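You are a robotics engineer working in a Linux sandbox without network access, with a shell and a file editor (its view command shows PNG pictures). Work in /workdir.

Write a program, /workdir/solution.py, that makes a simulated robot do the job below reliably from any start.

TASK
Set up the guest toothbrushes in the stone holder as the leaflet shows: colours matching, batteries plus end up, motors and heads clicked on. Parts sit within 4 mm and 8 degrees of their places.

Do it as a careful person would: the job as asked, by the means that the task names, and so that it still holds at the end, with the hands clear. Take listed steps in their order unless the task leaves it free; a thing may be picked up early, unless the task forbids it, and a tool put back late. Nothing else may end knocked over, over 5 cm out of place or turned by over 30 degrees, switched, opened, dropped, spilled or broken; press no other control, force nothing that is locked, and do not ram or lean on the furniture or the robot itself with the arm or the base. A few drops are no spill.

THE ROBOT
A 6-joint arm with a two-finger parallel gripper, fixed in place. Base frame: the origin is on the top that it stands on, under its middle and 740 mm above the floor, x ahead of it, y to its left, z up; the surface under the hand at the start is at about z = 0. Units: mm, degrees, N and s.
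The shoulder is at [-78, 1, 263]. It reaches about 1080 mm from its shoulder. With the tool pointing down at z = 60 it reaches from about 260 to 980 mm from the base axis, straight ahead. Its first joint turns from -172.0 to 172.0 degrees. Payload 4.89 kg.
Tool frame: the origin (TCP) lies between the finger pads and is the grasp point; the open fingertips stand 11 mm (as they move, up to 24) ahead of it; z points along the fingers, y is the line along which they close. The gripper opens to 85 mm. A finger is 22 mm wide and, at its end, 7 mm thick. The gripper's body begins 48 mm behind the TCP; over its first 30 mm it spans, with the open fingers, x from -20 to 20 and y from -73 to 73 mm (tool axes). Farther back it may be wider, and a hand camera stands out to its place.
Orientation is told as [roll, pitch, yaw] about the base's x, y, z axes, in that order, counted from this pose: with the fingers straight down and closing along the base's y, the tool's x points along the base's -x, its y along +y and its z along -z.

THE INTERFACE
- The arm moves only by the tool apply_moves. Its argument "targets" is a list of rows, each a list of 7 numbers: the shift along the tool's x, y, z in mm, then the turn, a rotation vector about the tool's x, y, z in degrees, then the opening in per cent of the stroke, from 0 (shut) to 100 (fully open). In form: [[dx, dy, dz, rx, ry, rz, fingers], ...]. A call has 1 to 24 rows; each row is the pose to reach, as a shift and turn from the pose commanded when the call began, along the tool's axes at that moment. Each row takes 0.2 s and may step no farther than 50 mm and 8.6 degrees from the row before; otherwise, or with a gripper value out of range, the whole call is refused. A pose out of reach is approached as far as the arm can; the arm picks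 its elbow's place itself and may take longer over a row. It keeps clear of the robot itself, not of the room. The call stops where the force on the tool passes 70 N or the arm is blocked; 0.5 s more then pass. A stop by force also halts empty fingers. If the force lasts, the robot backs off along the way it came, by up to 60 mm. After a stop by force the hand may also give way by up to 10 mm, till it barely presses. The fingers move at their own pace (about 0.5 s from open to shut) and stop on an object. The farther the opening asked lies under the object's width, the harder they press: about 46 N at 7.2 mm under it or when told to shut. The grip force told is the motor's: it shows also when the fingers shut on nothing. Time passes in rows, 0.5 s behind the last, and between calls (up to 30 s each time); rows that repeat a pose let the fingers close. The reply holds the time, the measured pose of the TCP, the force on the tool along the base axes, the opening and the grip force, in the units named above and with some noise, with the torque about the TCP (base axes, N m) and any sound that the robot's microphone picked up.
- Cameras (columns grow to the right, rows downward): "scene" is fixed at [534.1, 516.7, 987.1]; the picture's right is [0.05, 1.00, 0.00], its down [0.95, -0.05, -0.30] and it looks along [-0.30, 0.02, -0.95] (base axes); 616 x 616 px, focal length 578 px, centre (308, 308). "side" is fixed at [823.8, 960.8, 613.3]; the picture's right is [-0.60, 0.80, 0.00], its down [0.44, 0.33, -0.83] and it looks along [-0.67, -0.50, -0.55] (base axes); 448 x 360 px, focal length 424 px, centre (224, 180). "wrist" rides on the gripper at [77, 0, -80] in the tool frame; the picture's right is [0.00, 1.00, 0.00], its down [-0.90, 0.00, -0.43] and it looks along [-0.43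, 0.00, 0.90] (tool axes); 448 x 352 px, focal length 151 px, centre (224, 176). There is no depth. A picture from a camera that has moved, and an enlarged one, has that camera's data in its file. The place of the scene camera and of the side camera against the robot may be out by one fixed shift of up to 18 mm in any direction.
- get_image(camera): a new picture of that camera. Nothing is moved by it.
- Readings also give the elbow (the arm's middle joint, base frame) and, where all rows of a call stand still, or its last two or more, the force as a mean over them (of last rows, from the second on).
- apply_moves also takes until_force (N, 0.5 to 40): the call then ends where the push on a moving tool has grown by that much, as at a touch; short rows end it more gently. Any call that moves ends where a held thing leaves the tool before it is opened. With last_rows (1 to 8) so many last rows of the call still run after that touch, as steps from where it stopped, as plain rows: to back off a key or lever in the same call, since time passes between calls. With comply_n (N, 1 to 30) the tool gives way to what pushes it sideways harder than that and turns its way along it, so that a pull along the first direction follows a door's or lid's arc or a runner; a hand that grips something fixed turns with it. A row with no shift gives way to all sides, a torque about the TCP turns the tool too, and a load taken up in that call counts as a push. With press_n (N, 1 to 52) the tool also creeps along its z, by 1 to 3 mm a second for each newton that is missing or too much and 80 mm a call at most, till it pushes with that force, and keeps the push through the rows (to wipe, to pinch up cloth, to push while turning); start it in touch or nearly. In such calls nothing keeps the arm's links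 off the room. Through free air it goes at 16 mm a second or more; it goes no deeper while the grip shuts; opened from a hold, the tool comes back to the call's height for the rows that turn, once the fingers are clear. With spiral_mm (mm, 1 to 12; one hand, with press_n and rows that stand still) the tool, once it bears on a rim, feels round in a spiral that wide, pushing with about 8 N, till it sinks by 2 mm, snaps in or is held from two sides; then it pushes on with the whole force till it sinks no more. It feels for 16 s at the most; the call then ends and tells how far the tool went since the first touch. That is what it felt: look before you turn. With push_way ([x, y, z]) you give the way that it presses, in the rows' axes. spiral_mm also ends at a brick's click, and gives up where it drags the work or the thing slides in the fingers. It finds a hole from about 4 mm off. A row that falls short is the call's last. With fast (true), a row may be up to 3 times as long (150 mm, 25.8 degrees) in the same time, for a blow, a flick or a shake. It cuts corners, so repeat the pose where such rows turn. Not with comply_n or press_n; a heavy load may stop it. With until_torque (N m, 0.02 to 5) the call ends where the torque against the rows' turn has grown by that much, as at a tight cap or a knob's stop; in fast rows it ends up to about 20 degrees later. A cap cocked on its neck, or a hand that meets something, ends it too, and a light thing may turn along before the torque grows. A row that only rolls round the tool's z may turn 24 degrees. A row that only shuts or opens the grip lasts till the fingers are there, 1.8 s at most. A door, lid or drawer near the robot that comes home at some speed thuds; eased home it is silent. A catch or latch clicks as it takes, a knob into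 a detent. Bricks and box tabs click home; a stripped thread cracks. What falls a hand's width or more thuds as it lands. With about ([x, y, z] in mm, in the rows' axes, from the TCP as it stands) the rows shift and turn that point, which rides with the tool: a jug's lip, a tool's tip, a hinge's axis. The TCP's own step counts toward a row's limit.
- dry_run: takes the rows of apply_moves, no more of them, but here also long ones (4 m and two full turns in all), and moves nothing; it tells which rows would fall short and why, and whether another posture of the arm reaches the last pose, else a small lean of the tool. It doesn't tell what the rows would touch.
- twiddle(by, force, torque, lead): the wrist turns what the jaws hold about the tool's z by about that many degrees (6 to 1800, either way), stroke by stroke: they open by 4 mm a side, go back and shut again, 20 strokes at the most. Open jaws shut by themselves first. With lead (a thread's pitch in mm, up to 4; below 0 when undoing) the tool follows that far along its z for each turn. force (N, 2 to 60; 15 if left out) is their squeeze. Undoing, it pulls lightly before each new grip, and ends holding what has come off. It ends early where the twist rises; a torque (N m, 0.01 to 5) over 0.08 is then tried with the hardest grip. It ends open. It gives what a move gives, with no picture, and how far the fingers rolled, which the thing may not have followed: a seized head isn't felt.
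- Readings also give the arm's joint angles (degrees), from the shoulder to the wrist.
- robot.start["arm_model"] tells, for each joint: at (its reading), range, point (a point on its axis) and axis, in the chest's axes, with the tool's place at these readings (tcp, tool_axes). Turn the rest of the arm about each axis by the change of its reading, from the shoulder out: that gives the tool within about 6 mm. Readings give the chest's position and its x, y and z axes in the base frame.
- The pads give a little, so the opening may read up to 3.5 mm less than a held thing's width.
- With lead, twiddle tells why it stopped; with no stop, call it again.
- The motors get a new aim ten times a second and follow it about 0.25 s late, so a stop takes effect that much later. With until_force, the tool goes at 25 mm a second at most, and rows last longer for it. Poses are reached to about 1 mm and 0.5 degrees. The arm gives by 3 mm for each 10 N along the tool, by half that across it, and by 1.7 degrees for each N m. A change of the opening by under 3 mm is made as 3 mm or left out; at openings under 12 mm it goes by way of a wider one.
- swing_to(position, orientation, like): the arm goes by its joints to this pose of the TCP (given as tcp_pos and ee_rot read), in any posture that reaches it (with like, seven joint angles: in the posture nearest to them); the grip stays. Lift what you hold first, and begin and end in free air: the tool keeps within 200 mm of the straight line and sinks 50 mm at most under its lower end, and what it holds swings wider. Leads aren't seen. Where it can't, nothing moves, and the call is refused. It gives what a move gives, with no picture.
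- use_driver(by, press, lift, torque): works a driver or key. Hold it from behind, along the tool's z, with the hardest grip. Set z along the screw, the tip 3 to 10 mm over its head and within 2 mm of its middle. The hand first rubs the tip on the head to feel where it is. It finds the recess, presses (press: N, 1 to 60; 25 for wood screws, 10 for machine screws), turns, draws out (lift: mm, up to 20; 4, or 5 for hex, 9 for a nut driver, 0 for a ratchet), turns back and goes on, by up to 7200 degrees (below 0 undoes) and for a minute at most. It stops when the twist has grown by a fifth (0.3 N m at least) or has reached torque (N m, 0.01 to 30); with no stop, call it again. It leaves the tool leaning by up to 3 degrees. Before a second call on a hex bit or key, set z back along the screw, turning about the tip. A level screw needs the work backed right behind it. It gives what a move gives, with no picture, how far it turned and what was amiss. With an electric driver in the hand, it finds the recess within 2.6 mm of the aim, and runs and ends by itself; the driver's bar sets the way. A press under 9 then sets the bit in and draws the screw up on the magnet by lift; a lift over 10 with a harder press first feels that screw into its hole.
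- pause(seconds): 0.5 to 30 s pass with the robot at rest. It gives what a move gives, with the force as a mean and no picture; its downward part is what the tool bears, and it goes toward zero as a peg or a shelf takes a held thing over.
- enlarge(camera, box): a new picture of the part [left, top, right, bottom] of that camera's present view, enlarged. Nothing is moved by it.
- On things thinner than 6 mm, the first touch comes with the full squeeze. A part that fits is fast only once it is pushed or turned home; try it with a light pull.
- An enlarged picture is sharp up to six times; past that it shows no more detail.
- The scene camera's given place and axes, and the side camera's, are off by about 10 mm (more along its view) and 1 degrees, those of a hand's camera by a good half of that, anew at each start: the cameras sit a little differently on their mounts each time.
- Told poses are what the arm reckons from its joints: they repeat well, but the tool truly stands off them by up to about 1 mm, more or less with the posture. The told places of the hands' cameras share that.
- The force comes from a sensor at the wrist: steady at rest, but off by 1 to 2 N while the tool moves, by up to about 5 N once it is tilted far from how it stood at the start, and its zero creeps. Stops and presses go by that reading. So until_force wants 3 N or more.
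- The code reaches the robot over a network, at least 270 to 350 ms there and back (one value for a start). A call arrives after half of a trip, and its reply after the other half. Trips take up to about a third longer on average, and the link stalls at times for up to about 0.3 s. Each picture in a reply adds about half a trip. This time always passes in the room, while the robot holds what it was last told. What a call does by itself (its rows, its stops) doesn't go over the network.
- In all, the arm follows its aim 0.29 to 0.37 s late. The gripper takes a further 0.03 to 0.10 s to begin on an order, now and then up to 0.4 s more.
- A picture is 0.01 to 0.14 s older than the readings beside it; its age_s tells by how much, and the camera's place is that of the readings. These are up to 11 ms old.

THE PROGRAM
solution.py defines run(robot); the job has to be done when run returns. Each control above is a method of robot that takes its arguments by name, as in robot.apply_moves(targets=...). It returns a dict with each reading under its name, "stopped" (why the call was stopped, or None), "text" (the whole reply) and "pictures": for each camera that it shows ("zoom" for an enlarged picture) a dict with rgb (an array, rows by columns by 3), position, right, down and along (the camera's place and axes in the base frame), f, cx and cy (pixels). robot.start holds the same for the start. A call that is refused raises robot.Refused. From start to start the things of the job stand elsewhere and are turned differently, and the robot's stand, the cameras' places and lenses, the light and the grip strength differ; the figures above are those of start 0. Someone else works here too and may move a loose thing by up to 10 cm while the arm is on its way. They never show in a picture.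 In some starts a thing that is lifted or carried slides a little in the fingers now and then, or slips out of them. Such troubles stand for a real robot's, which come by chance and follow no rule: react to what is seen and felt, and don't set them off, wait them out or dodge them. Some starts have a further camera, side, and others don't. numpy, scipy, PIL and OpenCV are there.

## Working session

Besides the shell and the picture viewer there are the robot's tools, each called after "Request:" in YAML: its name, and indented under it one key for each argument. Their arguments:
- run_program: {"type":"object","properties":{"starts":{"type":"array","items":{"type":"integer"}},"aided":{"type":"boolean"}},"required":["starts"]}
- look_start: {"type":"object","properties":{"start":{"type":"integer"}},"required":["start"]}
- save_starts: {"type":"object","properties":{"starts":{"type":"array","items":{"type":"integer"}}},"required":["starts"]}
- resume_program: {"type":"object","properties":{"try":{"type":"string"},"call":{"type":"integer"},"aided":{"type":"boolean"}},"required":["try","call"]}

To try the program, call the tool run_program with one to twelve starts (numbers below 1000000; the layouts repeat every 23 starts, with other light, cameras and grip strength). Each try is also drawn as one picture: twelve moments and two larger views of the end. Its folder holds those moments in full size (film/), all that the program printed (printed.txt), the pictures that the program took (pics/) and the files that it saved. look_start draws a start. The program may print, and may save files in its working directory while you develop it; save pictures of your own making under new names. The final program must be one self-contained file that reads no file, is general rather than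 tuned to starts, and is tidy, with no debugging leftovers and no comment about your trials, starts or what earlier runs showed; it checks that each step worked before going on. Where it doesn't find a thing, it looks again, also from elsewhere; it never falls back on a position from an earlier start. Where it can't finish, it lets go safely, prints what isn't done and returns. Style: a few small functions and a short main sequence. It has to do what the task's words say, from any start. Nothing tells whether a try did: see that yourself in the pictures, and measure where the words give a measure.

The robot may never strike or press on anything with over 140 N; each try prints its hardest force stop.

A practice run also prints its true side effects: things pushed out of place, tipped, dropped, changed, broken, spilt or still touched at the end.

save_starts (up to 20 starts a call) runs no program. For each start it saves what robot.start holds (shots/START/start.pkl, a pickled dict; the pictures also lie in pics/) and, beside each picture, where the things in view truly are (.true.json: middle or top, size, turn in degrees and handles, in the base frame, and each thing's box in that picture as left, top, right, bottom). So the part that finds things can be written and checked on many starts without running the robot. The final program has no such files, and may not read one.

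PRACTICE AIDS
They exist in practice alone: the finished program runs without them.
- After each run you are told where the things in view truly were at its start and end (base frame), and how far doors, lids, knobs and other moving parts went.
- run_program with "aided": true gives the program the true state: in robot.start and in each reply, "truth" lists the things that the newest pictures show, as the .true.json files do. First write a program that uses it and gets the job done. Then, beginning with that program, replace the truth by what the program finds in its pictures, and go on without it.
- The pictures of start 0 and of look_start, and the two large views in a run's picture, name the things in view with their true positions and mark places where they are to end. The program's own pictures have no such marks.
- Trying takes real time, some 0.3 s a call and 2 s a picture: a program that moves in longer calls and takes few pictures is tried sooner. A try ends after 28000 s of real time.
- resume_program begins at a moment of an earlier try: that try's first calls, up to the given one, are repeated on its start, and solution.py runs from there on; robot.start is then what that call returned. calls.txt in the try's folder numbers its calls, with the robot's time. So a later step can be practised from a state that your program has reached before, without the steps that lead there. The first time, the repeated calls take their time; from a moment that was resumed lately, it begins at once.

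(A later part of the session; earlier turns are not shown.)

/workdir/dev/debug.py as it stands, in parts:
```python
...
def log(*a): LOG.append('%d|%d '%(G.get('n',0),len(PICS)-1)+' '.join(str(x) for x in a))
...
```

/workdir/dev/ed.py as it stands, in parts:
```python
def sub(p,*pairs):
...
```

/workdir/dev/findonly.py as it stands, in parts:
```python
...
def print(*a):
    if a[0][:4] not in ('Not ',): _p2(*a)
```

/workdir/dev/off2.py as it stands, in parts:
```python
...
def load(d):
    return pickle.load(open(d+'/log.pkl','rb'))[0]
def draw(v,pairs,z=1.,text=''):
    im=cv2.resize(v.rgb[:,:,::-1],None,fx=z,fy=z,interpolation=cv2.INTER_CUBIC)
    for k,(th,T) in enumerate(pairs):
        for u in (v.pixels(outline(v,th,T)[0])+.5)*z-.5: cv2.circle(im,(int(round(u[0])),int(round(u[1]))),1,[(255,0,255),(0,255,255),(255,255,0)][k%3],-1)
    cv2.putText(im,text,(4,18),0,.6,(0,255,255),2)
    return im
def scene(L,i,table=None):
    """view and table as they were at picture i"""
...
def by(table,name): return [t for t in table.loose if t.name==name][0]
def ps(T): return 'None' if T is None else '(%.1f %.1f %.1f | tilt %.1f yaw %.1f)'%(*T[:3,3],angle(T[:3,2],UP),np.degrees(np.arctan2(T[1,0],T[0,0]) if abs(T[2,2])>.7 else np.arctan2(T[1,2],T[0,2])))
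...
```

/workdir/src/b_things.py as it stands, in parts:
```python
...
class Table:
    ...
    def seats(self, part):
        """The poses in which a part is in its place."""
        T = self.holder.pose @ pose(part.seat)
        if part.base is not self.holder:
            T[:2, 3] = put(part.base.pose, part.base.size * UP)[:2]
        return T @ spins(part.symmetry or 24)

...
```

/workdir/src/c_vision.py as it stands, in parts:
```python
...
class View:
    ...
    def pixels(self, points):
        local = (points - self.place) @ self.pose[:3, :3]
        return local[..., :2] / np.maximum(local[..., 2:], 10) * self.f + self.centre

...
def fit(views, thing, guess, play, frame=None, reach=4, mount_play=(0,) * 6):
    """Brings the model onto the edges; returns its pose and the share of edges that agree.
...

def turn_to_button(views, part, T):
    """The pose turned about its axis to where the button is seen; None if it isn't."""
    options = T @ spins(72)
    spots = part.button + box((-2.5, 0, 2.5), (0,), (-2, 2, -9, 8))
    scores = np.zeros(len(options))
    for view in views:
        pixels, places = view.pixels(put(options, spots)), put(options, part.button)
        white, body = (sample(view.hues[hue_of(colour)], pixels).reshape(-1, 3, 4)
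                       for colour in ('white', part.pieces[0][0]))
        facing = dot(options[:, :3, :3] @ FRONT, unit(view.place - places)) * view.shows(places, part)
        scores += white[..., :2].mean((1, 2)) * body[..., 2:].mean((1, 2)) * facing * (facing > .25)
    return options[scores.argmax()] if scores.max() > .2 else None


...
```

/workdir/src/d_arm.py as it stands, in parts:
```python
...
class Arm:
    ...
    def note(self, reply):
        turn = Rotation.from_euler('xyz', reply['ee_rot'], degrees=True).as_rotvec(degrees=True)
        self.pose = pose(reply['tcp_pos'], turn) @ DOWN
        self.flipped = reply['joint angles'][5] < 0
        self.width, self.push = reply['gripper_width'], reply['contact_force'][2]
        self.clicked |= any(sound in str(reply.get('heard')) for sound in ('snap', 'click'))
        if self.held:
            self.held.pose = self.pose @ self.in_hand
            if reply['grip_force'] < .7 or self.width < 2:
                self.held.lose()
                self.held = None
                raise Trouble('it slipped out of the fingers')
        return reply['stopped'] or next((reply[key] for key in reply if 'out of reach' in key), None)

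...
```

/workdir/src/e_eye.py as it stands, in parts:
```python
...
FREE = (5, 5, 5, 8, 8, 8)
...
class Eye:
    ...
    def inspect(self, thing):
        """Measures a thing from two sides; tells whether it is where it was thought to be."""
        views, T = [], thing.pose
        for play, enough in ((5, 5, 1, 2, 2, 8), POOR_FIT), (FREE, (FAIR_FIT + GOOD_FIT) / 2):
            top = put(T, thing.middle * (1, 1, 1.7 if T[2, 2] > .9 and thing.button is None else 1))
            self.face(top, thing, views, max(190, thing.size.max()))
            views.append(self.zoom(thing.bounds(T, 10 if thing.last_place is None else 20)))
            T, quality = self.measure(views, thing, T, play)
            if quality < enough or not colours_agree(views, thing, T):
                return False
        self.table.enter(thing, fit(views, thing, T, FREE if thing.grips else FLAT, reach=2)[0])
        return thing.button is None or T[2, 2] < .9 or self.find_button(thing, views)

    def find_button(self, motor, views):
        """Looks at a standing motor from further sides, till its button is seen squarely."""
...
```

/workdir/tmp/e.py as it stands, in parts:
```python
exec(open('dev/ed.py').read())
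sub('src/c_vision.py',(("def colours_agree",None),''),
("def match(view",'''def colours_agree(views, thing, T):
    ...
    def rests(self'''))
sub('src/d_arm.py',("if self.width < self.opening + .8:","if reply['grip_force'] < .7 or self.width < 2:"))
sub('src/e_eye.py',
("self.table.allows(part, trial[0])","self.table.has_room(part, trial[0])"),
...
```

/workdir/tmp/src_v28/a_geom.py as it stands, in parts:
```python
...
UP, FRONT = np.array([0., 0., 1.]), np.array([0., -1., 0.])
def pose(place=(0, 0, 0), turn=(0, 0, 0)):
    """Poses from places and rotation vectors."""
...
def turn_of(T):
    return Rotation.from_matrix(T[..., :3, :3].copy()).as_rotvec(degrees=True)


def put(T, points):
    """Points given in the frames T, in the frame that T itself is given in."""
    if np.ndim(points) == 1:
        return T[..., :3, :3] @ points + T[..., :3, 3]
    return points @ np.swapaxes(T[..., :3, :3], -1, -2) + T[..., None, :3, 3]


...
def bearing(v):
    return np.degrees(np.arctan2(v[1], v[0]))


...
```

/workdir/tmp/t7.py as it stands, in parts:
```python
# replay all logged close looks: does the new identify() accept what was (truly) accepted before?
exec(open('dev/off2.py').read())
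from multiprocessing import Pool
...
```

Request:
run_program:
  starts: [132,155,178,144,158,152,150,141,142,149,156,151]

```text
start 132: the program ran to its end; ended at 1004 s after 640 calls; force stops 0; side effects: none; picture: runs/032_start132/film.png
truly, at the start (base frame, mm): stone holder middle [121.0, 541.0, 19.0], turned -142.0 degrees; brush handle middle [-98.0, 334.0, 34.0], turned -129.0 degrees; battery middle [259.0, 540.0, 25.0], turned 87.0 degrees; brush handle middle [192.0, 422.0, 34.0], turned -61.0 degrees; battery middle [194.0, 684.0, 25.0], turned 140.0 degrees; travel toothpaste middle [461.0, 624.0, 49.0], turned 63.0 degrees; rinsing cup middle [173.0, 754.0, 38.0], turned -110.0 degrees; brush motor middle [-73.0, 541.0, 14.0], turned -83.0 degrees; brush head middle [338.0, 735.0, 58.0], turned 23.0 degrees; brush motor middle [-102.0, 451.0, 14.0], turned 71.0 degrees; brush head middle [380.0, 753.0, 58.0], turned 23.0 degrees; peg block middle [316.0, 728.0, 16.0], turned 23.0 degrees
truly, at the end (base frame, mm): stone holder middle [121.0, 541.0, 19.0], turned -142.0 degrees; brush handle middle [192.0, 598.0, 42.0], turned 176.0 degrees; battery middle [147.0, 562.0, 63.0], turned 92.0 degrees; brush handle middle [147.0, 562.0, 42.0], turned -56.0 degrees; battery middle [192.0, 598.0, 63.0], turned 129.0 degrees; travel toothpaste middle [103.0, 528.0, 71.0], turned 39.0 degrees; rinsing cup middle [58.0, 492.0, 60.0], turned -100.0 degrees; brush motor middle [192.0, 598.0, 111.0], turned -142.0 degrees; brush head middle [191.0, 599.0, 178.0], turned -143.0 degrees; brush motor middle [147.0, 562.0, 111.0], turned -144.0 degrees; brush head middle [145.0, 564.0, 178.0], turned -143.0 degrees; peg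 block middle [316.0, 728.0, 16.0], turned 23.0 degrees; leaflet middle [-103.0, 763.0, 133.0], turned 43.0 degrees
The set is complete.

start 155: the program ran to its end; ended at 1045 s after 657 calls; force stops 0; side effects: none; picture: runs/032_start155/film.png
truly, at the start (base frame, mm): stone holder middle [121.0, 541.0, 19.0], turned -142.0 degrees; brush handle middle [-98.0, 334.0, 34.0], turned -129.0 degrees; battery middle [259.0, 540.0, 25.0], turned 87.0 degrees; brush handle middle [192.0, 422.0, 34.0], turned -61.0 degrees; battery middle [194.0, 684.0, 25.0], turned 140.0 degrees; travel toothpaste middle [461.0, 624.0, 49.0], turned 63.0 degrees; rinsing cup middle [173.0, 754.0, 38.0], turned -110.0 degrees; brush motor middle [-73.0, 541.0, 14.0], turned -83.0 degrees; brush head middle [338.0, 735.0, 58.0], turned 23.0 degrees; brush motor middle [-102.0, 451.0, 14.0], turned 71.0 degrees; brush head middle [380.0, 753.0, 58.0], turned 23.0 degrees; peg block middle [316.0, 728.0, 16.0], turned 23.0 degrees
truly, at the end (base frame, mm): stone holder middle [121.0, 541.0, 19.0], turned -142.0 degrees; brush handle middle [192.0, 597.0, 42.0], turned 164.0 degrees; battery middle [147.0, 561.0, 63.0], turned 95.0 degrees; brush handle middle [147.0, 562.0, 42.0], turned -59.0 degrees; battery middle [192.0, 597.0, 63.0], turned 133.0 degrees; travel toothpaste middle [104.0, 527.0, 71.0], turned 37.0 degrees; rinsing cup middle [58.0, 492.0, 60.0], turned -88.0 degrees; brush motor middle [192.0, 597.0, 111.0], turned -143.0 degrees; brush head middle [191.0, 599.0, 178.0], turned -143.0 degrees; brush motor middle [147.0, 562.0, 111.0], turned -143.0 degrees; brush head middle [145.0, 563.0, 178.0], turned -142.0 degrees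; peg block middle [315.0, 728.0, 16.0], turned 23.0 degrees
The set is complete.

start 178: the program ran to its end; ended at 1142 s after 715 calls; force stops 0; side effects: none; picture: runs/032_start178/film.png
truly, at the start (base frame, mm): stone holder middle [121.0, 541.0, 19.0], turned -142.0 degrees; brush handle middle [-98.0, 334.0, 34.0], turned -129.0 degrees; battery middle [259.0, 540.0, 25.0], turned 87.0 degrees; brush handle middle [192.0, 422.0, 34.0], turned -61.0 degrees; battery middle [194.0, 684.0, 25.0], turned 140.0 degrees; travel toothpaste middle [461.0, 624.0, 49.0], turned 63.0 degrees; rinsing cup middle [173.0, 754.0, 38.0], turned -110.0 degrees; brush motor middle [-73.0, 541.0, 14.0], turned -83.0 degrees; brush head middle [338.0, 735.0, 58.0], turned 23.0 degrees; brush motor middle [-102.0, 451.0, 14.0], turned 71.0 degrees; brush head middle [380.0, 753.0, 58.0], turned 23.0 degrees
truly, at the end (base frame, mm): stone holder middle [121.0, 541.0, 19.0], turned -142.0 degrees; brush handle middle [192.0, 597.0, 42.0], turned 161.0 degrees; battery middle [146.0, 562.0, 63.0], turned 93.0 degrees; brush handle middle [146.0, 562.0, 42.0], turned -71.0 degrees; battery middle [192.0, 597.0, 63.0], turned 130.0 degrees; travel toothpaste middle [103.0, 528.0, 71.0], turned 38.0 degrees; rinsing cup middle [58.0, 492.0, 60.0], turned -157.0 degrees; brush motor middle [192.0, 597.0, 111.0], turned -143.0 degrees; brush head middle [191.0, 599.0, 178.0], turned -142.0 degrees; brush motor middle [146.0, 562.0, 111.0], turned -142.0 degrees; brush head middle [145.0, 564.0, 178.0], turned -143.0 degrees; peg block middle [316.0, 728.0, 16.0], turned 23.0 degrees; leaflet middle [-103.0, 763.0, 133.0], turned 43.0 degrees
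The toothpaste: it slipped out of the fingers.
The set is complete.

start 144: the program ran to its end; ended at 1201 s after 761 calls; force stops 0; side effects: none; picture: runs/032_start144/film.png
truly, at the start (base frame, mm): stone holder middle [420.0, 302.0, 19.0], turned 147.0 degrees; brush handle middle [339.0, 107.0, 34.0], turned -170.0 degrees; battery middle [660.0, 389.0, 25.0], turned -22.0 degrees; brush handle middle [538.0, 128.0, 34.0], turned 96.0 degrees; battery middle [634.0, 445.0, 25.0], turned 97.0 degrees; travel toothpaste middle [559.0, 193.0, 49.0], turned 137.0 degrees; rinsing cup middle [748.0, 498.0, 38.0], turned 44.0 degrees; brush motor middle [401.0, -103.0, 14.0], turned -119.0 degrees; brush head middle [524.0, 544.0, 58.0], turned 60.0 degrees; brush motor middle [493.0, 37.0, 14.0], turned 7.0 degrees; brush head middle [547.0, 583.0, 58.0], turned 60.0 degrees; leaflet middle [235.0, 515.0, 133.0], turned 41.0 degrees; peg block middle [511.0, 525.0, 16.0], turned 60.0 degrees
truly, at the end (base frame, mm): stone holder middle [420.0, 302.0, 19.0], turned 147.0 degrees; brush handle middle [496.0, 252.0, 42.0], turned -128.0 degrees; battery middle [448.0, 284.0, 63.0], turned -60.0 degrees; brush handle middle [447.0, 284.0, 42.0], turned 107.0 degrees; battery middle [496.0, 252.0, 63.0], turned 47.0 degrees; travel toothpaste middle [402.0, 314.0, 71.0], turned -34.0 degrees; rinsing cup middle [352.0, 346.0, 60.0], turned 86.0 degrees; brush motor middle [496.0, 252.0, 111.0], turned 144.0 degrees; brush head middle [497.0, 254.0, 178.0], turned 146.0 degrees; brush motor middle [447.0, 284.0, 111.0], turned 145.0 degrees; brush head middle [449.0, 286.0, 178.0], turned 146.0 degrees; peg block middle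 [510.0, 525.0, 16.0], turned 60.0 degrees; leaflet middle [235.0, 515.0, 133.0], turned 41.0 degrees
The orange head: it slipped out of the fingers.
The set is complete.

start 158: the program ran to its end; ended at 1081 s after 633 calls; force stops 0; side effects: none; picture: runs/032_start158/film.png
truly, at the start (base frame, mm): stone holder middle [414.0, 335.0, 19.0], turned -4.0 degrees; brush handle middle [283.0, 197.0, 34.0], turned -34.0 degrees; battery middle [610.0, 266.0, 25.0], turned 21.0 degrees; brush handle middle [188.0, 242.0, 34.0], turned -115.0 degrees; battery middle [580.0, 249.0, 25.0], turned -44.0 degrees; travel toothpaste middle [647.0, 646.0, 49.0], turned 170.0 degrees; rinsing cup middle [754.0, 418.0, 38.0], turned 53.0 degrees; brush motor middle [379.0, 110.0, 14.0], turned 47.0 degrees; brush head middle [547.0, 571.0, 58.0], turned 75.0 degrees; brush motor middle [451.0, 11.0, 14.0], turned -129.0 degrees; brush head middle [559.0, 615.0, 58.0], turned 75.0 degrees; leaflet middle [279.0, 596.0, 133.0], turned 41.0 degrees; peg block middle [539.0, 549.0, 16.0], turned 75.0 degrees
truly, at the end (base frame, mm): stone holder middle [414.0, 335.0, 19.0], turned -4.0 degrees; brush handle middle [325.0, 342.0, 42.0], turned -14.0 degrees; battery middle [383.0, 338.0, 63.0], turned 16.0 degrees; brush handle middle [383.0, 338.0, 42.0], turned -102.0 degrees; battery middle [325.0, 343.0, 63.0], turned -44.0 degrees; travel toothpaste middle [436.0, 333.0, 71.0], turned -5.0 degrees; rinsing cup middle [495.0, 329.0, 60.0], turned 63.0 degrees; brush motor middle [325.0, 342.0, 111.0], turned -3.0 degrees; brush head middle [325.0, 340.0, 178.0], turned -3.0 degrees; brush motor middle [383.0, 338.0, 111.0], turned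 -3.0 degrees; brush head middle [383.0, 335.0, 178.0], turned -3.0 degrees; peg block middle [539.0, 549.0, 16.0], turned 75.0 degrees; leaflet middle [279.0, 596.0, 133.0], turned 41.0 degrees
The set is complete.

start 152: the program ran to its end; ended at 1080 s after 692 calls; force stops 0; side effects: none; picture: runs/032_start152/film.png
truly, at the start (base frame, mm): stone holder middle [144.0, 506.0, 19.0], turned -5.0 degrees; brush handle middle [178.0, 242.0, 34.0], turned -130.0 degrees; battery middle [-2.0, 618.0, 25.0], turned -70.0 degrees; brush handle middle [108.0, 277.0, 34.0], turned -79.0 degrees; battery middle [308.0, 537.0, 25.0], turned 36.0 degrees; travel toothpaste middle [16.0, 707.0, 49.0], turned 110.0 degrees; rinsing cup middle [301.0, 853.0, 38.0], turned -88.0 degrees; brush motor middle [217.0, 74.0, 14.0], turned -87.0 degrees; brush head middle [113.0, 698.0, 58.0], turned 72.0 degrees; brush motor middle [64.0, 375.0, 14.0], turned -129.0 degrees; brush head middle [128.0, 741.0, 58.0], turned 72.0 degrees
truly, at the end (base frame, mm): stone holder middle [144.0, 506.0, 19.0], turned -5.0 degrees; brush handle middle [54.0, 514.0, 42.0], turned -123.0 degrees; battery middle [55.0, 515.0, 63.0], turned -86.0 degrees; brush handle middle [113.0, 509.0, 42.0], turned -104.0 degrees; battery middle [113.0, 509.0, 63.0], turned 41.0 degrees; travel toothpaste middle [166.0, 504.0, 71.0], turned 174.0 degrees; rinsing cup middle [224.0, 498.0, 60.0], turned -93.0 degrees; brush motor middle [54.0, 514.0, 111.0], turned -7.0 degrees; brush head middle [54.0, 512.0, 178.0], turned -4.0 degrees; brush motor middle [113.0, 509.0, 111.0], turned -7.0 degrees; brush head middle [113.0, 507.0, 178.0], turned -4.0 degrees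; leaflet middle [-142.0, 476.0, 133.0], turned 92.0 degrees; peg block middle [104.0, 676.0, 16.0], turned 72.0 degrees
The set is complete.

start 150: the program ran to its end; ended at 1307 s after 886 calls; force stops 0; side effects: none; picture: runs/032_start150/film.png
truly, at the start (base frame, mm): stone holder middle [471.0, -137.0, 19.0], turned 40.0 degrees; brush handle middle [237.0, -141.0, 34.0], turned -167.0 degrees; battery middle [439.0, -294.0, 25.0], turned -166.0 degrees; brush handle middle [459.0, 31.0, 34.0], turned 122.0 degrees; battery middle [677.0, -332.0, 25.0], turned -90.0 degrees; travel toothpaste middle [878.0, -411.0, 49.0], turned -63.0 degrees; rinsing cup middle [924.0, -272.0, 38.0], turned 0.0 degrees; brush motor middle [498.0, -256.0, 14.0], turned 144.0 degrees; brush head middle [775.0, -266.0, 58.0], turned -34.0 degrees; brush motor middle [599.0, -216.0, 14.0], turned 147.0 degrees; brush head middle [814.0, -292.0, 58.0], turned -34.0 degrees
truly, at the end (base frame, mm): stone holder middle [471.0, -137.0, 19.0], turned 40.0 degrees; brush handle middle [402.0, -195.0, 42.0], turned -134.0 degrees; battery middle [402.0, -194.0, 63.0], turned -171.0 degrees; brush handle middle [447.0, -157.0, 42.0], turned 85.0 degrees; battery middle [447.0, -157.0, 63.0], turned -49.0 degrees; travel toothpaste middle [488.0, -123.0, 71.0], turned -141.0 degrees; rinsing cup middle [534.0, -85.0, 60.0], turned -73.0 degrees; brush motor middle [402.0, -195.0, 111.0], turned 37.0 degrees; brush head middle [403.0, -197.0, 178.0], turned 36.0 degrees; brush motor middle [447.0, -157.0, 111.0], turned 35.0 degrees; brush head middle [448.0, -159.0, 178.0], turned 36.0 degrees; leaflet middle [800.0, -21.0, 133.0], turned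 -52.0 degrees; peg block middle [758.0, -251.0, 16.0], turned -34.0 degrees
The orange motor: it slipped out of the fingers.
The set is complete.

start 141: the program ran to its end; ended at 1038 s after 673 calls; force stops 0; side effects: none; picture: runs/032_start141/film.png
truly, at the start (base frame, mm): stone holder middle [253.0, 516.0, 19.0], turned 10.0 degrees; brush handle middle [266.0, 218.0, 34.0], turned 4.0 degrees; battery middle [177.0, 619.0, 25.0], turned 69.0 degrees; brush handle middle [236.0, 335.0, 34.0], turned 131.0 degrees; battery middle [227.0, 678.0, 25.0], turned 148.0 degrees; travel toothpaste middle [56.0, 706.0, 49.0], turned -141.0 degrees; rinsing cup middle [-9.0, 824.0, 38.0], turned -65.0 degrees; brush motor middle [150.0, 371.0, 14.0], turned -39.0 degrees; brush head middle [270.0, 816.0, 58.0], turned 85.0 degrees; brush motor middle [436.0, 364.0, 14.0], turned -121.0 degrees; brush head middle [274.0, 862.0, 58.0], turned 85.0 degrees
truly, at the end (base frame, mm): stone holder middle [253.0, 516.0, 19.0], turned 10.0 degrees; brush handle middle [164.0, 501.0, 42.0], turned 10.0 degrees; battery middle [164.0, 501.0, 63.0], turned 79.0 degrees; brush handle middle [222.0, 511.0, 42.0], turned 140.0 degrees; battery middle [223.0, 511.0, 63.0], turned 157.0 degrees; travel toothpaste middle [275.0, 520.0, 71.0], turned -170.0 degrees; rinsing cup middle [333.0, 530.0, 60.0], turned -139.0 degrees; brush motor middle [164.0, 501.0, 111.0], turned 12.0 degrees; brush head middle [165.0, 499.0, 178.0], turned 10.0 degrees; brush motor middle [222.0, 511.0, 111.0], turned 10.0 degrees; brush head middle [223.0, 508.0, 178.0], turned 13.0 degrees; peg block middle [266.0, 793.0, 16.0], turned 85.0 degrees
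The set is complete.

start 142: the program ran to its end; ended at 1053 s after 661 calls; force stops 0; side effects: none; picture: runs/032_start142/film.png
truly, at the start (base frame, mm): stone holder middle [222.0, 480.0, 19.0], turned -92.0 degrees; brush handle middle [335.0, 457.0, 34.0], turned 72.0 degrees; battery middle [133.0, 859.0, 25.0], turned 4.0 degrees; brush handle middle [104.0, 357.0, 34.0], turned 71.0 degrees; battery middle [106.0, 597.0, 25.0], turned 177.0 degrees; travel toothpaste middle [362.0, 755.0, 49.0], turned -112.0 degrees; rinsing cup middle [356.0, 590.0, 38.0], turned 72.0 degrees; brush motor middle [83.0, 500.0, 14.0], turned -65.0 degrees; brush head middle [248.0, 728.0, 58.0], turned 86.0 degrees; brush motor middle [114.0, 237.0, 14.0], turned 7.0 degrees; brush head middle [251.0, 774.0, 58.0], turned 86.0 degrees
truly, at the end (base frame, mm): stone holder middle [222.0, 480.0, 19.0], turned -92.0 degrees; brush handle middle [226.0, 569.0, 42.0], turned 74.0 degrees; battery middle [223.0, 512.0, 63.0], turned -79.0 degrees; brush handle middle [223.0, 511.0, 42.0], turned 52.0 degrees; battery middle [226.0, 569.0, 63.0], turned 156.0 degrees; travel toothpaste middle [220.0, 457.0, 71.0], turned -92.0 degrees; rinsing cup middle [218.0, 399.0, 60.0], turned 72.0 degrees; brush motor middle [226.0, 569.0, 111.0], turned -91.0 degrees; brush head middle [224.0, 569.0, 178.0], turned -92.0 degrees; brush motor middle [223.0, 511.0, 111.0], turned -90.0 degrees; brush head middle [221.0, 511.0, 178.0], turned -92.0 degrees; leaflet middle [-110.0, 446.0, 133.0], turned 82.0 degrees; peg block middle [244.0, 706.0, 16.0], turned 86.0 degrees
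The set is complete.

start 149: the program ran to its end; ended at 983 s after 635 calls; force stops 0; side effects: none; picture: runs/032_start149/film.png
truly, at the start (base frame, mm): stone holder middle [180.0, 370.0, 19.0], turned 180.0 degrees; brush handle middle [261.0, 471.0, 34.0], turned -67.0 degrees; battery middle [4.0, 600.0, 25.0], turned -121.0 degrees; brush handle middle [396.0, 391.0, 34.0], turned 34.0 degrees; battery middle [314.0, 855.0, 25.0], turned 95.0 degrees; travel toothpaste middle [367.0, 779.0, 49.0], turned -141.0 degrees; rinsing cup middle [290.0, 644.0, 38.0], turned 39.0 degrees; brush motor middle [21.0, 524.0, 14.0], turned 30.0 degrees; brush head middle [110.0, 719.0, 58.0], turned 59.0 degrees; brush motor middle [59.0, 472.0, 14.0], turned 55.0 degrees; brush head middle [134.0, 759.0, 58.0], turned 59.0 degrees
truly, at the end (base frame, mm): stone holder middle [180.0, 370.0, 19.0], turned 180.0 degrees; brush handle middle [271.0, 370.0, 42.0], turned -89.0 degrees; battery middle [270.0, 371.0, 63.0], turned -154.0 degrees; brush handle middle [213.0, 371.0, 42.0], turned 58.0 degrees; battery middle [213.0, 371.0, 63.0], turned -18.0 degrees; travel toothpaste middle [158.0, 370.0, 71.0], turned 179.0 degrees; rinsing cup middle [99.0, 370.0, 60.0], turned 81.0 degrees; brush motor middle [271.0, 370.0, 111.0], turned 179.0 degrees; brush head middle [271.0, 373.0, 178.0], turned 179.0 degrees; brush motor middle [213.0, 371.0, 111.0], turned 178.0 degrees; brush head middle [213.0, 373.0, 178.0], turned 179.0 degrees
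The set is complete.

start 156: the program ran to its end; ended at 539 s after 289 calls; force stops 0; side effects: brush orange handle is still touched; picture: runs/032_start156/film.png
truly, at the start (base frame, mm): stone holder middle [402.0, 458.0, 19.0], turned -121.0 degrees; brush handle middle [274.0, 267.0, 34.0], turned -115.0 degrees; battery middle [362.0, 804.0, 25.0], turned -150.0 degrees; brush handle middle [478.0, 151.0, 34.0], turned 138.0 degrees; battery middle [480.0, 724.0, 25.0], turned 57.0 degrees; travel toothpaste middle [323.0, 697.0, 49.0], turned -102.0 degrees; rinsing cup middle [52.0, 819.0, 38.0], turned 21.0 degrees; brush motor middle [368.0, 192.0, 14.0], turned -27.0 degrees; brush head middle [209.0, 680.0, 58.0], turned 98.0 degrees; brush motor middle [166.0, 382.0, 14.0], turned -68.0 degrees; brush head middle [203.0, 725.0, 58.0], turned 98.0 degrees; leaflet middle [-32.0, 435.0, 133.0], turned 85.0 degrees; peg block middle [210.0, 657.0, 16.0], turned 98.0 degrees
truly, at the end (base frame, mm): stone holder middle [402.0, 458.0, 19.0], turned -121.0 degrees; brush handle middle [449.0, 534.0, 42.0], turned -142.0 degrees; battery middle [362.0, 804.0, 25.0], turned -150.0 degrees; brush handle middle [267.0, 587.0, 404.0], turned 51.0 degrees; battery middle [480.0, 724.0, 25.0], turned 57.0 degrees; travel toothpaste middle [323.0, 697.0, 49.0], turned -102.0 degrees; rinsing cup middle [52.0, 819.0, 38.0], turned 21.0 degrees; brush motor middle [368.0, 192.0, 14.0], turned -27.0 degrees; brush head middle [209.0, 680.0, 58.0], turned 98.0 degrees; brush motor middle [166.0, 382.0, 14.0], turned -68.0 degrees; brush head middle [203.0, 725.0, 58.0], turned 98.0 degrees; peg block middle [210.0, 657.0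, 16.0], turned 98.0 degrees
The orange handle: it slipped out of the fingers.
Gave up: not found: orange handle.
Not done: orange handle, battery for the teal handle, battery for the orange handle, teal motor, ora

start 151: the program ran to its end; ended at 1079 s after 707 calls; force stops 0; side effects: none; picture: runs/032_start151/film.png
truly, at the start (base frame, mm): stone holder middle [496.0, -182.0, 19.0], turned -6.0 degrees; brush handle middle [664.0, -233.0, 34.0], turned 10.0 degrees; battery middle [740.0, -231.0, 25.0], turned 51.0 degrees; brush handle middle [331.0, -281.0, 34.0], turned -126.0 degrees; battery middle [424.0, -246.0, 25.0], turned 24.0 degrees; travel toothpaste middle [514.0, -75.0, 49.0], turned -151.0 degrees; rinsing cup middle [777.0, -380.0, 38.0], turned -73.0 degrees; brush motor middle [374.0, -78.0, 14.0], turned 145.0 degrees; brush head middle [764.0, -130.0, 58.0], turned -13.0 degrees; brush motor middle [413.0, -355.0, 14.0], turned -118.0 degrees; brush head middle [809.0, -140.0, 58.0], turned -13.0 degrees; leaflet middle [581.0, 139.0, 133.0], turned -4.0 degrees; peg block middle [742.0, -123.0, 16.0], turned -13.0 degrees
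truly, at the end (base frame, mm): stone holder middle [496.0, -182.0, 19.0], turned -6.0 degrees; brush handle middle [407.0, -174.0, 42.0], turned -35.0 degrees; battery middle [465.0, -180.0, 63.0], turned 48.0 degrees; brush handle middle [465.0, -180.0, 42.0], turned -114.0 degrees; battery middle [407.0, -174.0, 63.0], turned 19.0 degrees; travel toothpaste middle [519.0, -185.0, 71.0], turned 175.0 degrees; rinsing cup middle [577.0, -190.0, 60.0], turned -51.0 degrees; brush motor middle [407.0, -174.0, 111.0], turned -5.0 degrees; brush head middle [407.0, -176.0, 178.0], turned -6.0 degrees; brush motor middle [465.0, -180.0, 111.0], turned -5.0 degrees; brush head middle [465.0, -182.0, 178.0], turned -6.0 degrees; leaflet middle [581.0, 139.0, 133.0], turned -4.0 degrees; peg block middle [742.0, -123.0, 16.0], turned -13.0 degrees
The teal motor: it slipped out of the fingers.
The set is complete.
```

```bash
cd /workdir; grep -B8 -A5 "slipped" runs/032_start156/log.txt | cut -c1-140; python3 - <<'E'
import pickle,re,cv2,numpy as np
P,C=pickle.load(open('/workdir/runs/032_start156/log.pkl','rb'))
l=[x for x in open('/workdir/runs/032_start156/log.txt') if 'slipped' in x][0]; n,p=map(int,l.split()[0].split('|'))
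for i in range(n-5,n+4):
    k,kw,o=C[i]; print(i+1,k,o.get('tcp_pos'),o.get('gripper_width'),o.get('grip_force'),o.get('stopped'),round(kw['targets'][-1][-1]*.85,1) if 'targets' in kw else '')
print([(c[2].get('gripper_width'),c[2].get('grip_force')) for c in C[n+4::25] if 'gripper_width' in c[2]])
cv2.imwrite('/workdir/tmp/a.png',np.hstack([cv2.resize(cv2.imdecode(P[i]['rgb'],1)[:,:,::-1],(336,264)) for i in (p-1,p)]+[cv2.resize(cv2.imread('/workdir/runs/032_start156/film.png')[600:,705:1215],(336,264))]))
E
```

```text
102|52  stop stopped in row 13: touch po None [448.7, 533.8, 68.4] [-0.2, -0.5, 1.0] 27.5
102|52  let go (448.7 534.1 8.5 | tilt 0.1 yaw -31.1) [-0.2, -0.5, 1.0]
113|54 inspect teal handle True (448.3 535.4 7.9 | tilt 1.0 yaw -34.5) q0.84 
120|56 inspect orange handle True (478.4 151.6 0.0 | tilt 0.0 yaw -6.1) q0.83 
122|57 PLAN orange handle h 47 lean 0 room 20.0 6.8 goal (418.8 484.8 8.0 | tilt 0.0 yaw -1.1)
126|58  track orange handle (478.4 151.4 -0.0 | tilt 0.0 yaw -6.2) q0.83 
128|59  track orange handle (478.4 151.4 -0.0 | tilt 0.0 yaw -6.5) q0.83 
134|59  took 27.5 31.2 [ 0.1  0.2 60.4] [ -0.   -0.2 -57.3]
135|59 PRINT The orange handle: it slipped out of the fingers.
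140|61 recognise orange handle None 0.27 
145|63 recognise orange handle None 0.2 
154|66 recognise orange handle None 0.88 
156|68 recognise orange handle None 0.38 
164|74 recognise orange handle None 0.85 
131 apply_moves [478.2, 150.9, 102.4] 38.5 0.0 None 39.0
132 apply_moves [478.3, 151.5, 99.1] 38.5 0.1 None 39.0
133 apply_moves [478.5, 151.5, 60.3] 38.5 0.0 None 39.0
134 apply_moves [478.5, 151.5, 60.4] 27.5 31.2 None 18.0
135 apply_moves [478.4, 151.5, 105.4] 27.9 0.0 None 18.0
136 apply_moves [478.1, 151.5, 145.2] 27.5 31.5 None 18.0
137 apply_moves [433.6, 258.0, 280.1] 27.5 30.9 None 18.0
138 apply_moves [433.8, 257.9, 280.0] 27.5 31.6 None 18.0
139 enlarge None None None None 
[(27.5, 30.3)]
```

View /workdir/tmp/a.png

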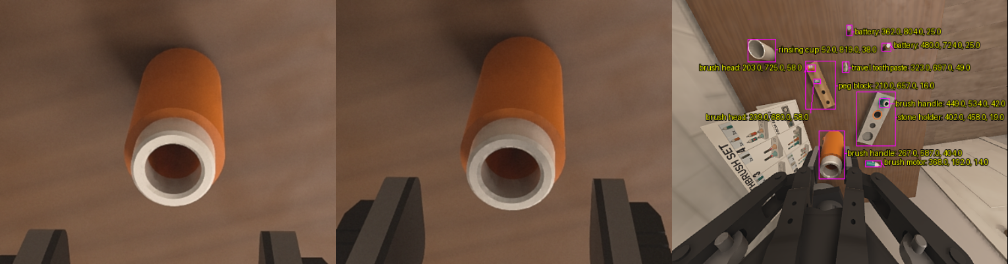

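```bash
cd /workdir && cat > tmp/t9.py <<'E'
import pickle,glob
for d in sorted(glob.glob('runs/02[5-7]_*')+glob.glob('runs/032_*')):
    ls=[x for x in open(d+'/log.txt') if 'slipped' in x]
    if not ls: continue
    P,C=pickle.load(open(d+'/log.pkl','rb'))
    for l in ls:
        n=int(l.split('|')[0]); print(d[5:],l.split('The ')[-1].split(':')[0][:14],'ask %.1f'%(C[n-1][1]['targets'][-1][-1]*.85),[(c[2].get('gripper_width'),c[2].get('grip_force')) for c in C[n-1:n+1]],str(C[n-1][2]['stopped'])[:40],C[n-1][2].get('heard'))
E
python3 tmp/t9.py; grep -E "bearings|holder|let go|motor True|head True|PRINT" runs/032_start150/log.txt | cut -c1-110 | sed -n '1,2p;7,40p'
```

```text
025_start100 teal motor ask 18.0 [(17.6, 0.0), (17.6, 0.1)] stopped in row 16: the held thing left t None
025_start107 orange motor ask 18.0 [(16.1, 0.0), (18.9, 0.1)] stopped in row 7: the held thing left th None
025_start108 orange motor ask 18.0 [(18.9, 0.0), (18.9, 0.0)] stopped in row 10: the held thing left t None
025_start109 orange motor ask 18.0 [(17.6, 0.1), (17.6, 0.1)] stopped in row 19: the held thing left t None
027_start13 battery for th ask 4.0 [(5.0, 0.1), (5.0, 0.1)] stopped in row 2: the held thing left th None
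027_start2 cup ask 50.0 [(49.6, 0.0), (49.6, 0.1)] stopped in row 2: the held thing left th None
027_start4 orange handle ask 18.0 [(18.0, 0.0), (18.0, 0.0)] stopped in row 2: the held thing left th None
027_start4 teal motor ask 18.0 [(16.5, 0.0), (16.5, 0.0)] stopped in row 2: the held thing left th None
027_start4 teal motor ask 18.0 [(18.3, 0.1), (18.3, 0.0)] stopped in row 2: the held thing left th None
027_start4 teal head ask 1.0 [(0.0, 41.1), (0.0, 40.8)] stopped in row 5: the held thing left th None
032_start144 orange head ask 1.0 [(0.0, 35.0), (0.0, 35.4)] stopped in row 1: the held thing left th None
032_start150 orange motor ask 18.0 [(18.5, 0.1), (18.5, 0.0)] stopped in row 12: the held thing left t None
032_start150 orange motor ask 0.0 [(0.0, 28.3), (0.0, 28.1)] stopped in row 1: the held thing left th None
032_start150 orange motor ask 18.0 [(17.9, 0.0), (17.9, 0.0)] stopped in row 10: the held thing left t thud
032_start151 teal motor ask 18.0 [(18.4, 0.1), (18.4, 0.1)] stopped in row 4: the held thing left th None
032_start156 orange handle ask 18.0 [(27.9, 0.0), (27.5, 31.5)] None None
032_start178 toothpaste ask 5.5 [(5.5, 0.1), (5.5, 0.0)] stopped in row 10: the held thing left t None
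032_start178 toothpaste ask 5.5 [(5.2, 0.0), (5.2, 0.1)] stopped in row 5: the held thing left th None
5|1 recognise holder (471.4 -132.1 0.0 | tilt 0.0 yaw 39.9) 0.84 
30|12 bearings (471.9 -136.4 0.0 | tilt 0.0 yaw 39.8) (725.2 -79.3 0.0 | tilt 0.0 yaw -52.3) [-0.1 -5.  -0.7] 
186|79  let go (402.3 -193.8 42.3 | tilt 0.1 yaw -5.6) [-0.4, 0.3, -0.2]
227|89  let go (447.7 -156.9 42.5 | tilt 0.2 yaw 40.0) [0.1, 1.1, 1.4]
244|93 inspect teal motor True (535.4 -281.2 14.4 | tilt 91.1 yaw 144.2) q0.73 
268|98  let go (456.8 -290.9 14.7 | tilt 89.8 yaw 12.7) [-0.7, 0.9, 0.6]
279|100 inspect teal motor True (456.9 -290.7 13.8 | tilt 90.7 yaw 13.0) q0.79 
300|105  let go (500.9 -280.6 1.3 | tilt 0.0 yaw 60.1) [1.4, 2.2, -0.5]
312|108 inspect teal motor True (500.8 -280.4 0.0 | tilt 0.0 yaw -114.3) q0.86 
338|113  let go (402.6 -194.9 66.6 | tilt 0.4 yaw 39.6) [-0.8, -0.6, 5.3]
357|117 inspect teal motor True (402.6 -194.4 66.4 | tilt 0.1 yaw 38.2) q0.80 
364|119 inspect orange motor True (637.1 -239.7 14.5 | tilt 91.2 yaw 146.9) q0.84 
386|124  let go (538.2 -236.9 14.4 | tilt 90.0 yaw 21.7) [-0.6, 0.6, 0.3]
397|126 inspect orange motor True (539.1 -238.5 14.2 | tilt 90.8 yaw 22.0) q0.81 
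417|129 PRINT The orange motor: it slipped out of the fingers.
431|133 inspect orange motor True (493.9 -192.8 14.5 | tilt 90.6 yaw 37.3) q0.93 
452|136 PRINT The orange motor: it slipped out of the fingers.
464|140 inspect orange motor True (496.9 -184.1 14.2 | tilt 91.0 yaw 20.4) q0.80 
483|145  let go (535.6 -225.9 14.3 | tilt 90.1 yaw 6.9) [-0.6, 0.9, -0.5]
493|147 inspect orange motor True (536.0 -224.2 14.5 | tilt 91.2 yaw 7.0) q0.88 
511|150 PRINT The orange motor: it slipped out of the fingers.
522|154 inspect orange motor True (516.2 -186.8 14.4 | tilt 90.8 yaw 32.7) q0.88 
541|159  let go (579.9 -220.4 1.3 | tilt 0.2 yaw 45.0) [1.3, 1.6, -1.3]
556|162 inspect orange motor True (580.1 -219.9 0.0 | tilt 0.0 yaw 144.3) q0.88 
583|167  let go (449.2 -158.1 66.1 | tilt 0.5 yaw 39.7) [0.0, 1.0, 7.8]
595|170 inspect orange motor True (446.7 -156.3 65.6 | tilt 0.4 yaw 37.3) q0.81 
603|172 inspect teal head True (778.1 -264.1 20.6 | tilt 0.2 yaw -33.6) q0.80 
632|177  let go (403.9 -194.9 140.5 | tilt 0.4 yaw 39.5) [-0.5, 0.9, 4.5]
641|179 inspect teal head True (402.4 -193.3 140.0 | tilt 1.0 yaw 45.5) q0.66 
657|182  let go (402.5 -193.6 139.9 | tilt 0.1 yaw 39.8) [0.1, 0.4, 0.2]
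666|184 inspect teal head True (402.7 -193.6 139.9 | tilt 0.8 yaw 38.1) q0.74 
672|186 inspect orange head True (816.0 -288.9 21.0 | tilt 0.1 yaw -33.4) q0.92 
705|191  let go (447.4 -157.6 140.4 | tilt 0.5 yaw 39.6) [0.1, -0.5, 4.0]
713|193 inspect orange head True (447.0 -156.8 140.1 | tilt 1.0 yaw 45.7) q0.73 
729|196  let go (447.8 -156.7 140.1 | tilt 0.3 yaw 39.6) [-0.2, 0.1, -0.6]
739|198 inspect orange head True (447.6 -159.0 143.9 | tilt 0.8 yaw 37.0) q0.56 
```

```bash
cd /workdir && python3 - <<'E'
exec(open('dev/ed.py').read())
sub('src/d_arm.py',("if reply['grip_force'] < .7 or self.width < 2:","if self.width < 2 + self.opening * (reply['grip_force'] < .7):"))
E
grep -E "let go|True|PRINT|pressed" runs/032_start150/log.txt | cut -c1-100 | tail -13; cat > tmp/t10.py <<'E'
exec(open('dev/off2.py').read())
L=load('runs/032_start150'); ims=[]
for i,name in((179,'teal head'),(193,'orange head')):
    v,tb=scene(L,i); v0,_=scene(L,i-1,tb); t=by(tb,name); T=L[i+1]['poses'][name]; S=tb.seats(t)[0]
    print(ps(T),ps(S),[np.int32(put(inv(S),w.place)) for w in (v0,v)])
    for y in (-6,0,6):
        print('  ',[(ps(r[0])[-22:],round(float(r[1]),2)) for vs in ([v0],[v],[v0,v]) for r in [fit(vs,t,S@pose(turn=UP*y),FREE if len(vs)>1 else (5,5,1,2,2,8),reach=3)]])
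    for w in (v0,v):
        im=draw(w,[(t,T)],2); c=np.int32(w.pixels(put(T,np.array([0,-4,58])))*2); ims.append(cv2.getRectSubPix(im,(330,330),tuple(map(float,c))))
cv2.imwrite('tmp/a.png',np.hstack(ims))
E
python3 tmp/t10.py
```

```text
762|200 inspect orange head True (447.4 -156.1 139.6 | tilt 0.2 yaw 36.5) q0.88 
769|202 inspect toothpaste True (878.8 -411.1 0.0 | tilt 0.0 yaw 117.7) q0.88 
793|207  let go (488.8 -122.6 21.3 | tilt 0.1 yaw 39.7) [-0.5, -0.3, -0.5]
803|209 inspect toothpaste True (489.5 -122.1 22.1 | tilt 0.2 yaw 41.3) q0.81 
811|211 inspect cup True (924.9 -271.3 0.0 | tilt 0.0 yaw -8.0) q0.89 
840|216  let go (533.8 -85.3 22.9 | tilt 0.2 yaw -80.2) [-0.6, -0.1, 0.0]
849|218 inspect cup True (533.8 -84.3 22.5 | tilt 0.2 yaw -80.2) q0.94 
858|221 inspect teal motor True (403.5 -193.4 65.6 | tilt 0.6 yaw 36.5) q0.79 
866|223 inspect orange motor True (447.4 -156.3 65.9 | tilt 0.2 yaw 36.1) q0.83 
872|225 inspect teal head True (401.9 -193.8 139.0 | tilt 0.1 yaw 35.7) q0.78 
878|227 inspect orange head True (446.7 -156.4 139.8 | tilt 0.2 yaw 36.4) q0.90 
885|229 inspect toothpaste True (488.8 -121.9 21.9 | tilt 0.2 yaw 40.2) q0.86 
886|229 PRINT The set is complete.
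(402.4 -193.3 140.0 | tilt 1.0 yaw 45.5) (403.0 -194.0 140.0 | tilt 0.0 yaw 39.7) [array([-109,  -23,  230], dtype=int32), array([125,  24, 207], dtype=int32)]
   [('2 | tilt 0.3 yaw 40.7)', 0.91), ('9 | tilt 0.5 yaw 39.0)', 0.91), ('0 | tilt 0.9 yaw 44.4)', 0.66)]
   [('2 | tilt 0.3 yaw 40.9)', 0.91), ('9 | tilt 0.5 yaw 39.2)', 0.91), ('0 | tilt 0.9 yaw 45.0)', 0.66)]
   [('3 | tilt 0.4 yaw 41.2)', 0.91), ('9 | tilt 0.5 yaw 39.4)', 0.91), ('0 | tilt 1.0 yaw 45.5)', 0.66)]
(447.0 -156.8 140.1 | tilt 1.0 yaw 45.7) (446.9 -157.1 140.0 | tilt 0.0 yaw 39.7) [array([-94, -35, 222], dtype=int32), array([103,  85, 254], dtype=int32)]
   [('0 | tilt 0.1 yaw 40.3)', 0.9), ('0 | tilt 0.3 yaw 39.6)', 0.88), ('2 | tilt 0.6 yaw 43.0)', 0.73)]
   [('1 | tilt 0.1 yaw 40.4)', 0.9), ('0 | tilt 0.3 yaw 40.2)', 0.89), ('1 | tilt 0.8 yaw 44.5)', 0.73)]
   [('1 | tilt 0.2 yaw 40.8)', 0.9), ('0 | tilt 0.4 yaw 40.6)', 0.88), ('1 | tilt 0.9 yaw 45.5)', 0.73)]
```

View /workdir/tmp/a.png

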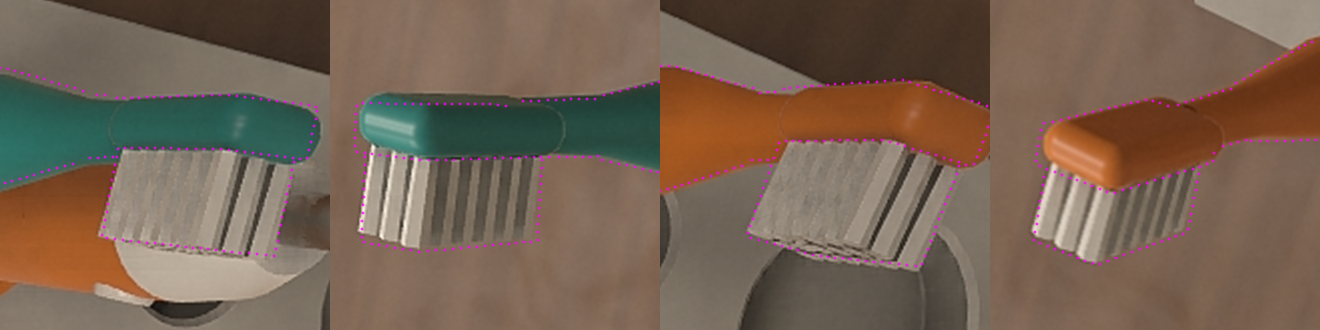

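```bash
cd /workdir && python3 - <<'E'
exec(open('dev/ed.py').read())
sub('src/c_vision.py',("def turn_to_button(",'''def turn_to_views(views, part, T):
    """The pose turned about its axis as the views show it singly, which spares it their disagreement."""
    poses, qualities = zip(*(fit([view], part, T, (3, 3, 1, 1, 1, 10), T, reach=3) for view in views))
    turns = turn_of(inv(T) @ np.array(poses))[:, 2]
    return T @ pose(turn=UP * np.average(turns, weights=np.power(qualities, 4) + 1e-6))


def turn_to_button('''))
E
cat > tmp/t11.py <<'E'
exec(open('dev/off2.py').read())
from multiprocessing import Pool
def job(d):
    L=load(d); out=[]
    for line in open(d+'/log.txt'):
        if ' inspect ' not in line or 'True' not in line or not('head' in line or 'toothpaste' in line) or 'err' not in line: continue
        i=int(line.split()[0].split('|')[1]); name=line.split('inspect ')[1].split(' True')[0]
        if i+1>=len(L) or name not in L[i+1]['poses']: continue
        T=L[i+1]['poses'][name]
        if T[2,2]<.99: continue
        v,tb=scene(L,i); v0,_=scene(L,i-1,tb); t=by(tb,name); y=float(line.split('yaw ')[-1].split()[0]); m=360/t.symmetry
        out.append((t.symmetry,T[2,3]>21,*[(bearing(U[:,0])-y+m/2)%m-m/2 for U in (T,turn_to_views([v0,v],t,T))]))
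    return out
R=np.array(sum(Pool(2).map(job,sorted(glob.glob('runs/02[0367]_*'))),[]))
for s in (1,2):
    for z in (0,1):
        r=R[(R[:,0]==s)&(R[:,1]==z)][:,2:]; print('head' if s==1 else 'tube','seated' if z else 'loose',len(r),'rms',np.sqrt((r**2).mean(0)),'max',abs(r).max(0))
L=load('runs/032_start150')
for i,name in((179,'teal head'),(193,'orange head')):
    v,tb=scene(L,i); v0,_=scene(L,i-1,tb); print(ps(turn_to_views([v0,v],by(tb,name),L[i+1]['poses'][name])))
E
OMP_NUM_THREADS=1 OPENBLAS_NUM_THREADS=1 python3 tmp/t11.py
```

```text
head loose 98 rms [1.5  0.64] max [11.26  1.89]
head seated 114 rms [1.33 0.99] max [4.38 3.68]
tube loose 39 rms [0.93 0.76] max [3.12 1.89]
tube seated 28 rms [0.95 0.78] max [2.17 1.81]
(402.4 -193.3 140.0 | tilt 1.0 yaw 40.3)
(447.0 -156.8 140.1 | tilt 1.0 yaw 41.0)
```

```bash
cd /workdir && python3 - <<'E'
exec(open('dev/ed.py').read())
sub('src/e_eye.py',("""        return thing.button is None or T[2, 2] < .9 or self.find_button(thing, views)
""","""        if thing.grips and thing.symmetry and T[2, 2] > .9:
            if thing.button is not None:
                return self.find_button(thing, views)
            thing.pose = turn_to_views(views, thing, thing.pose)
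        return True
"""))
sub('src/d_arm.py',("""            if self.width < 2 + self.opening * (reply['grip_force'] < .7):
""","""            if self.width < 2 or reply['grip_force'] < .7 and self.width < self.opening + 2:
"""))
E
dev/build.sh; rm -rf tmp/src_v33; cp -r src tmp/src_v33
```

```text
1533 solution.py
```

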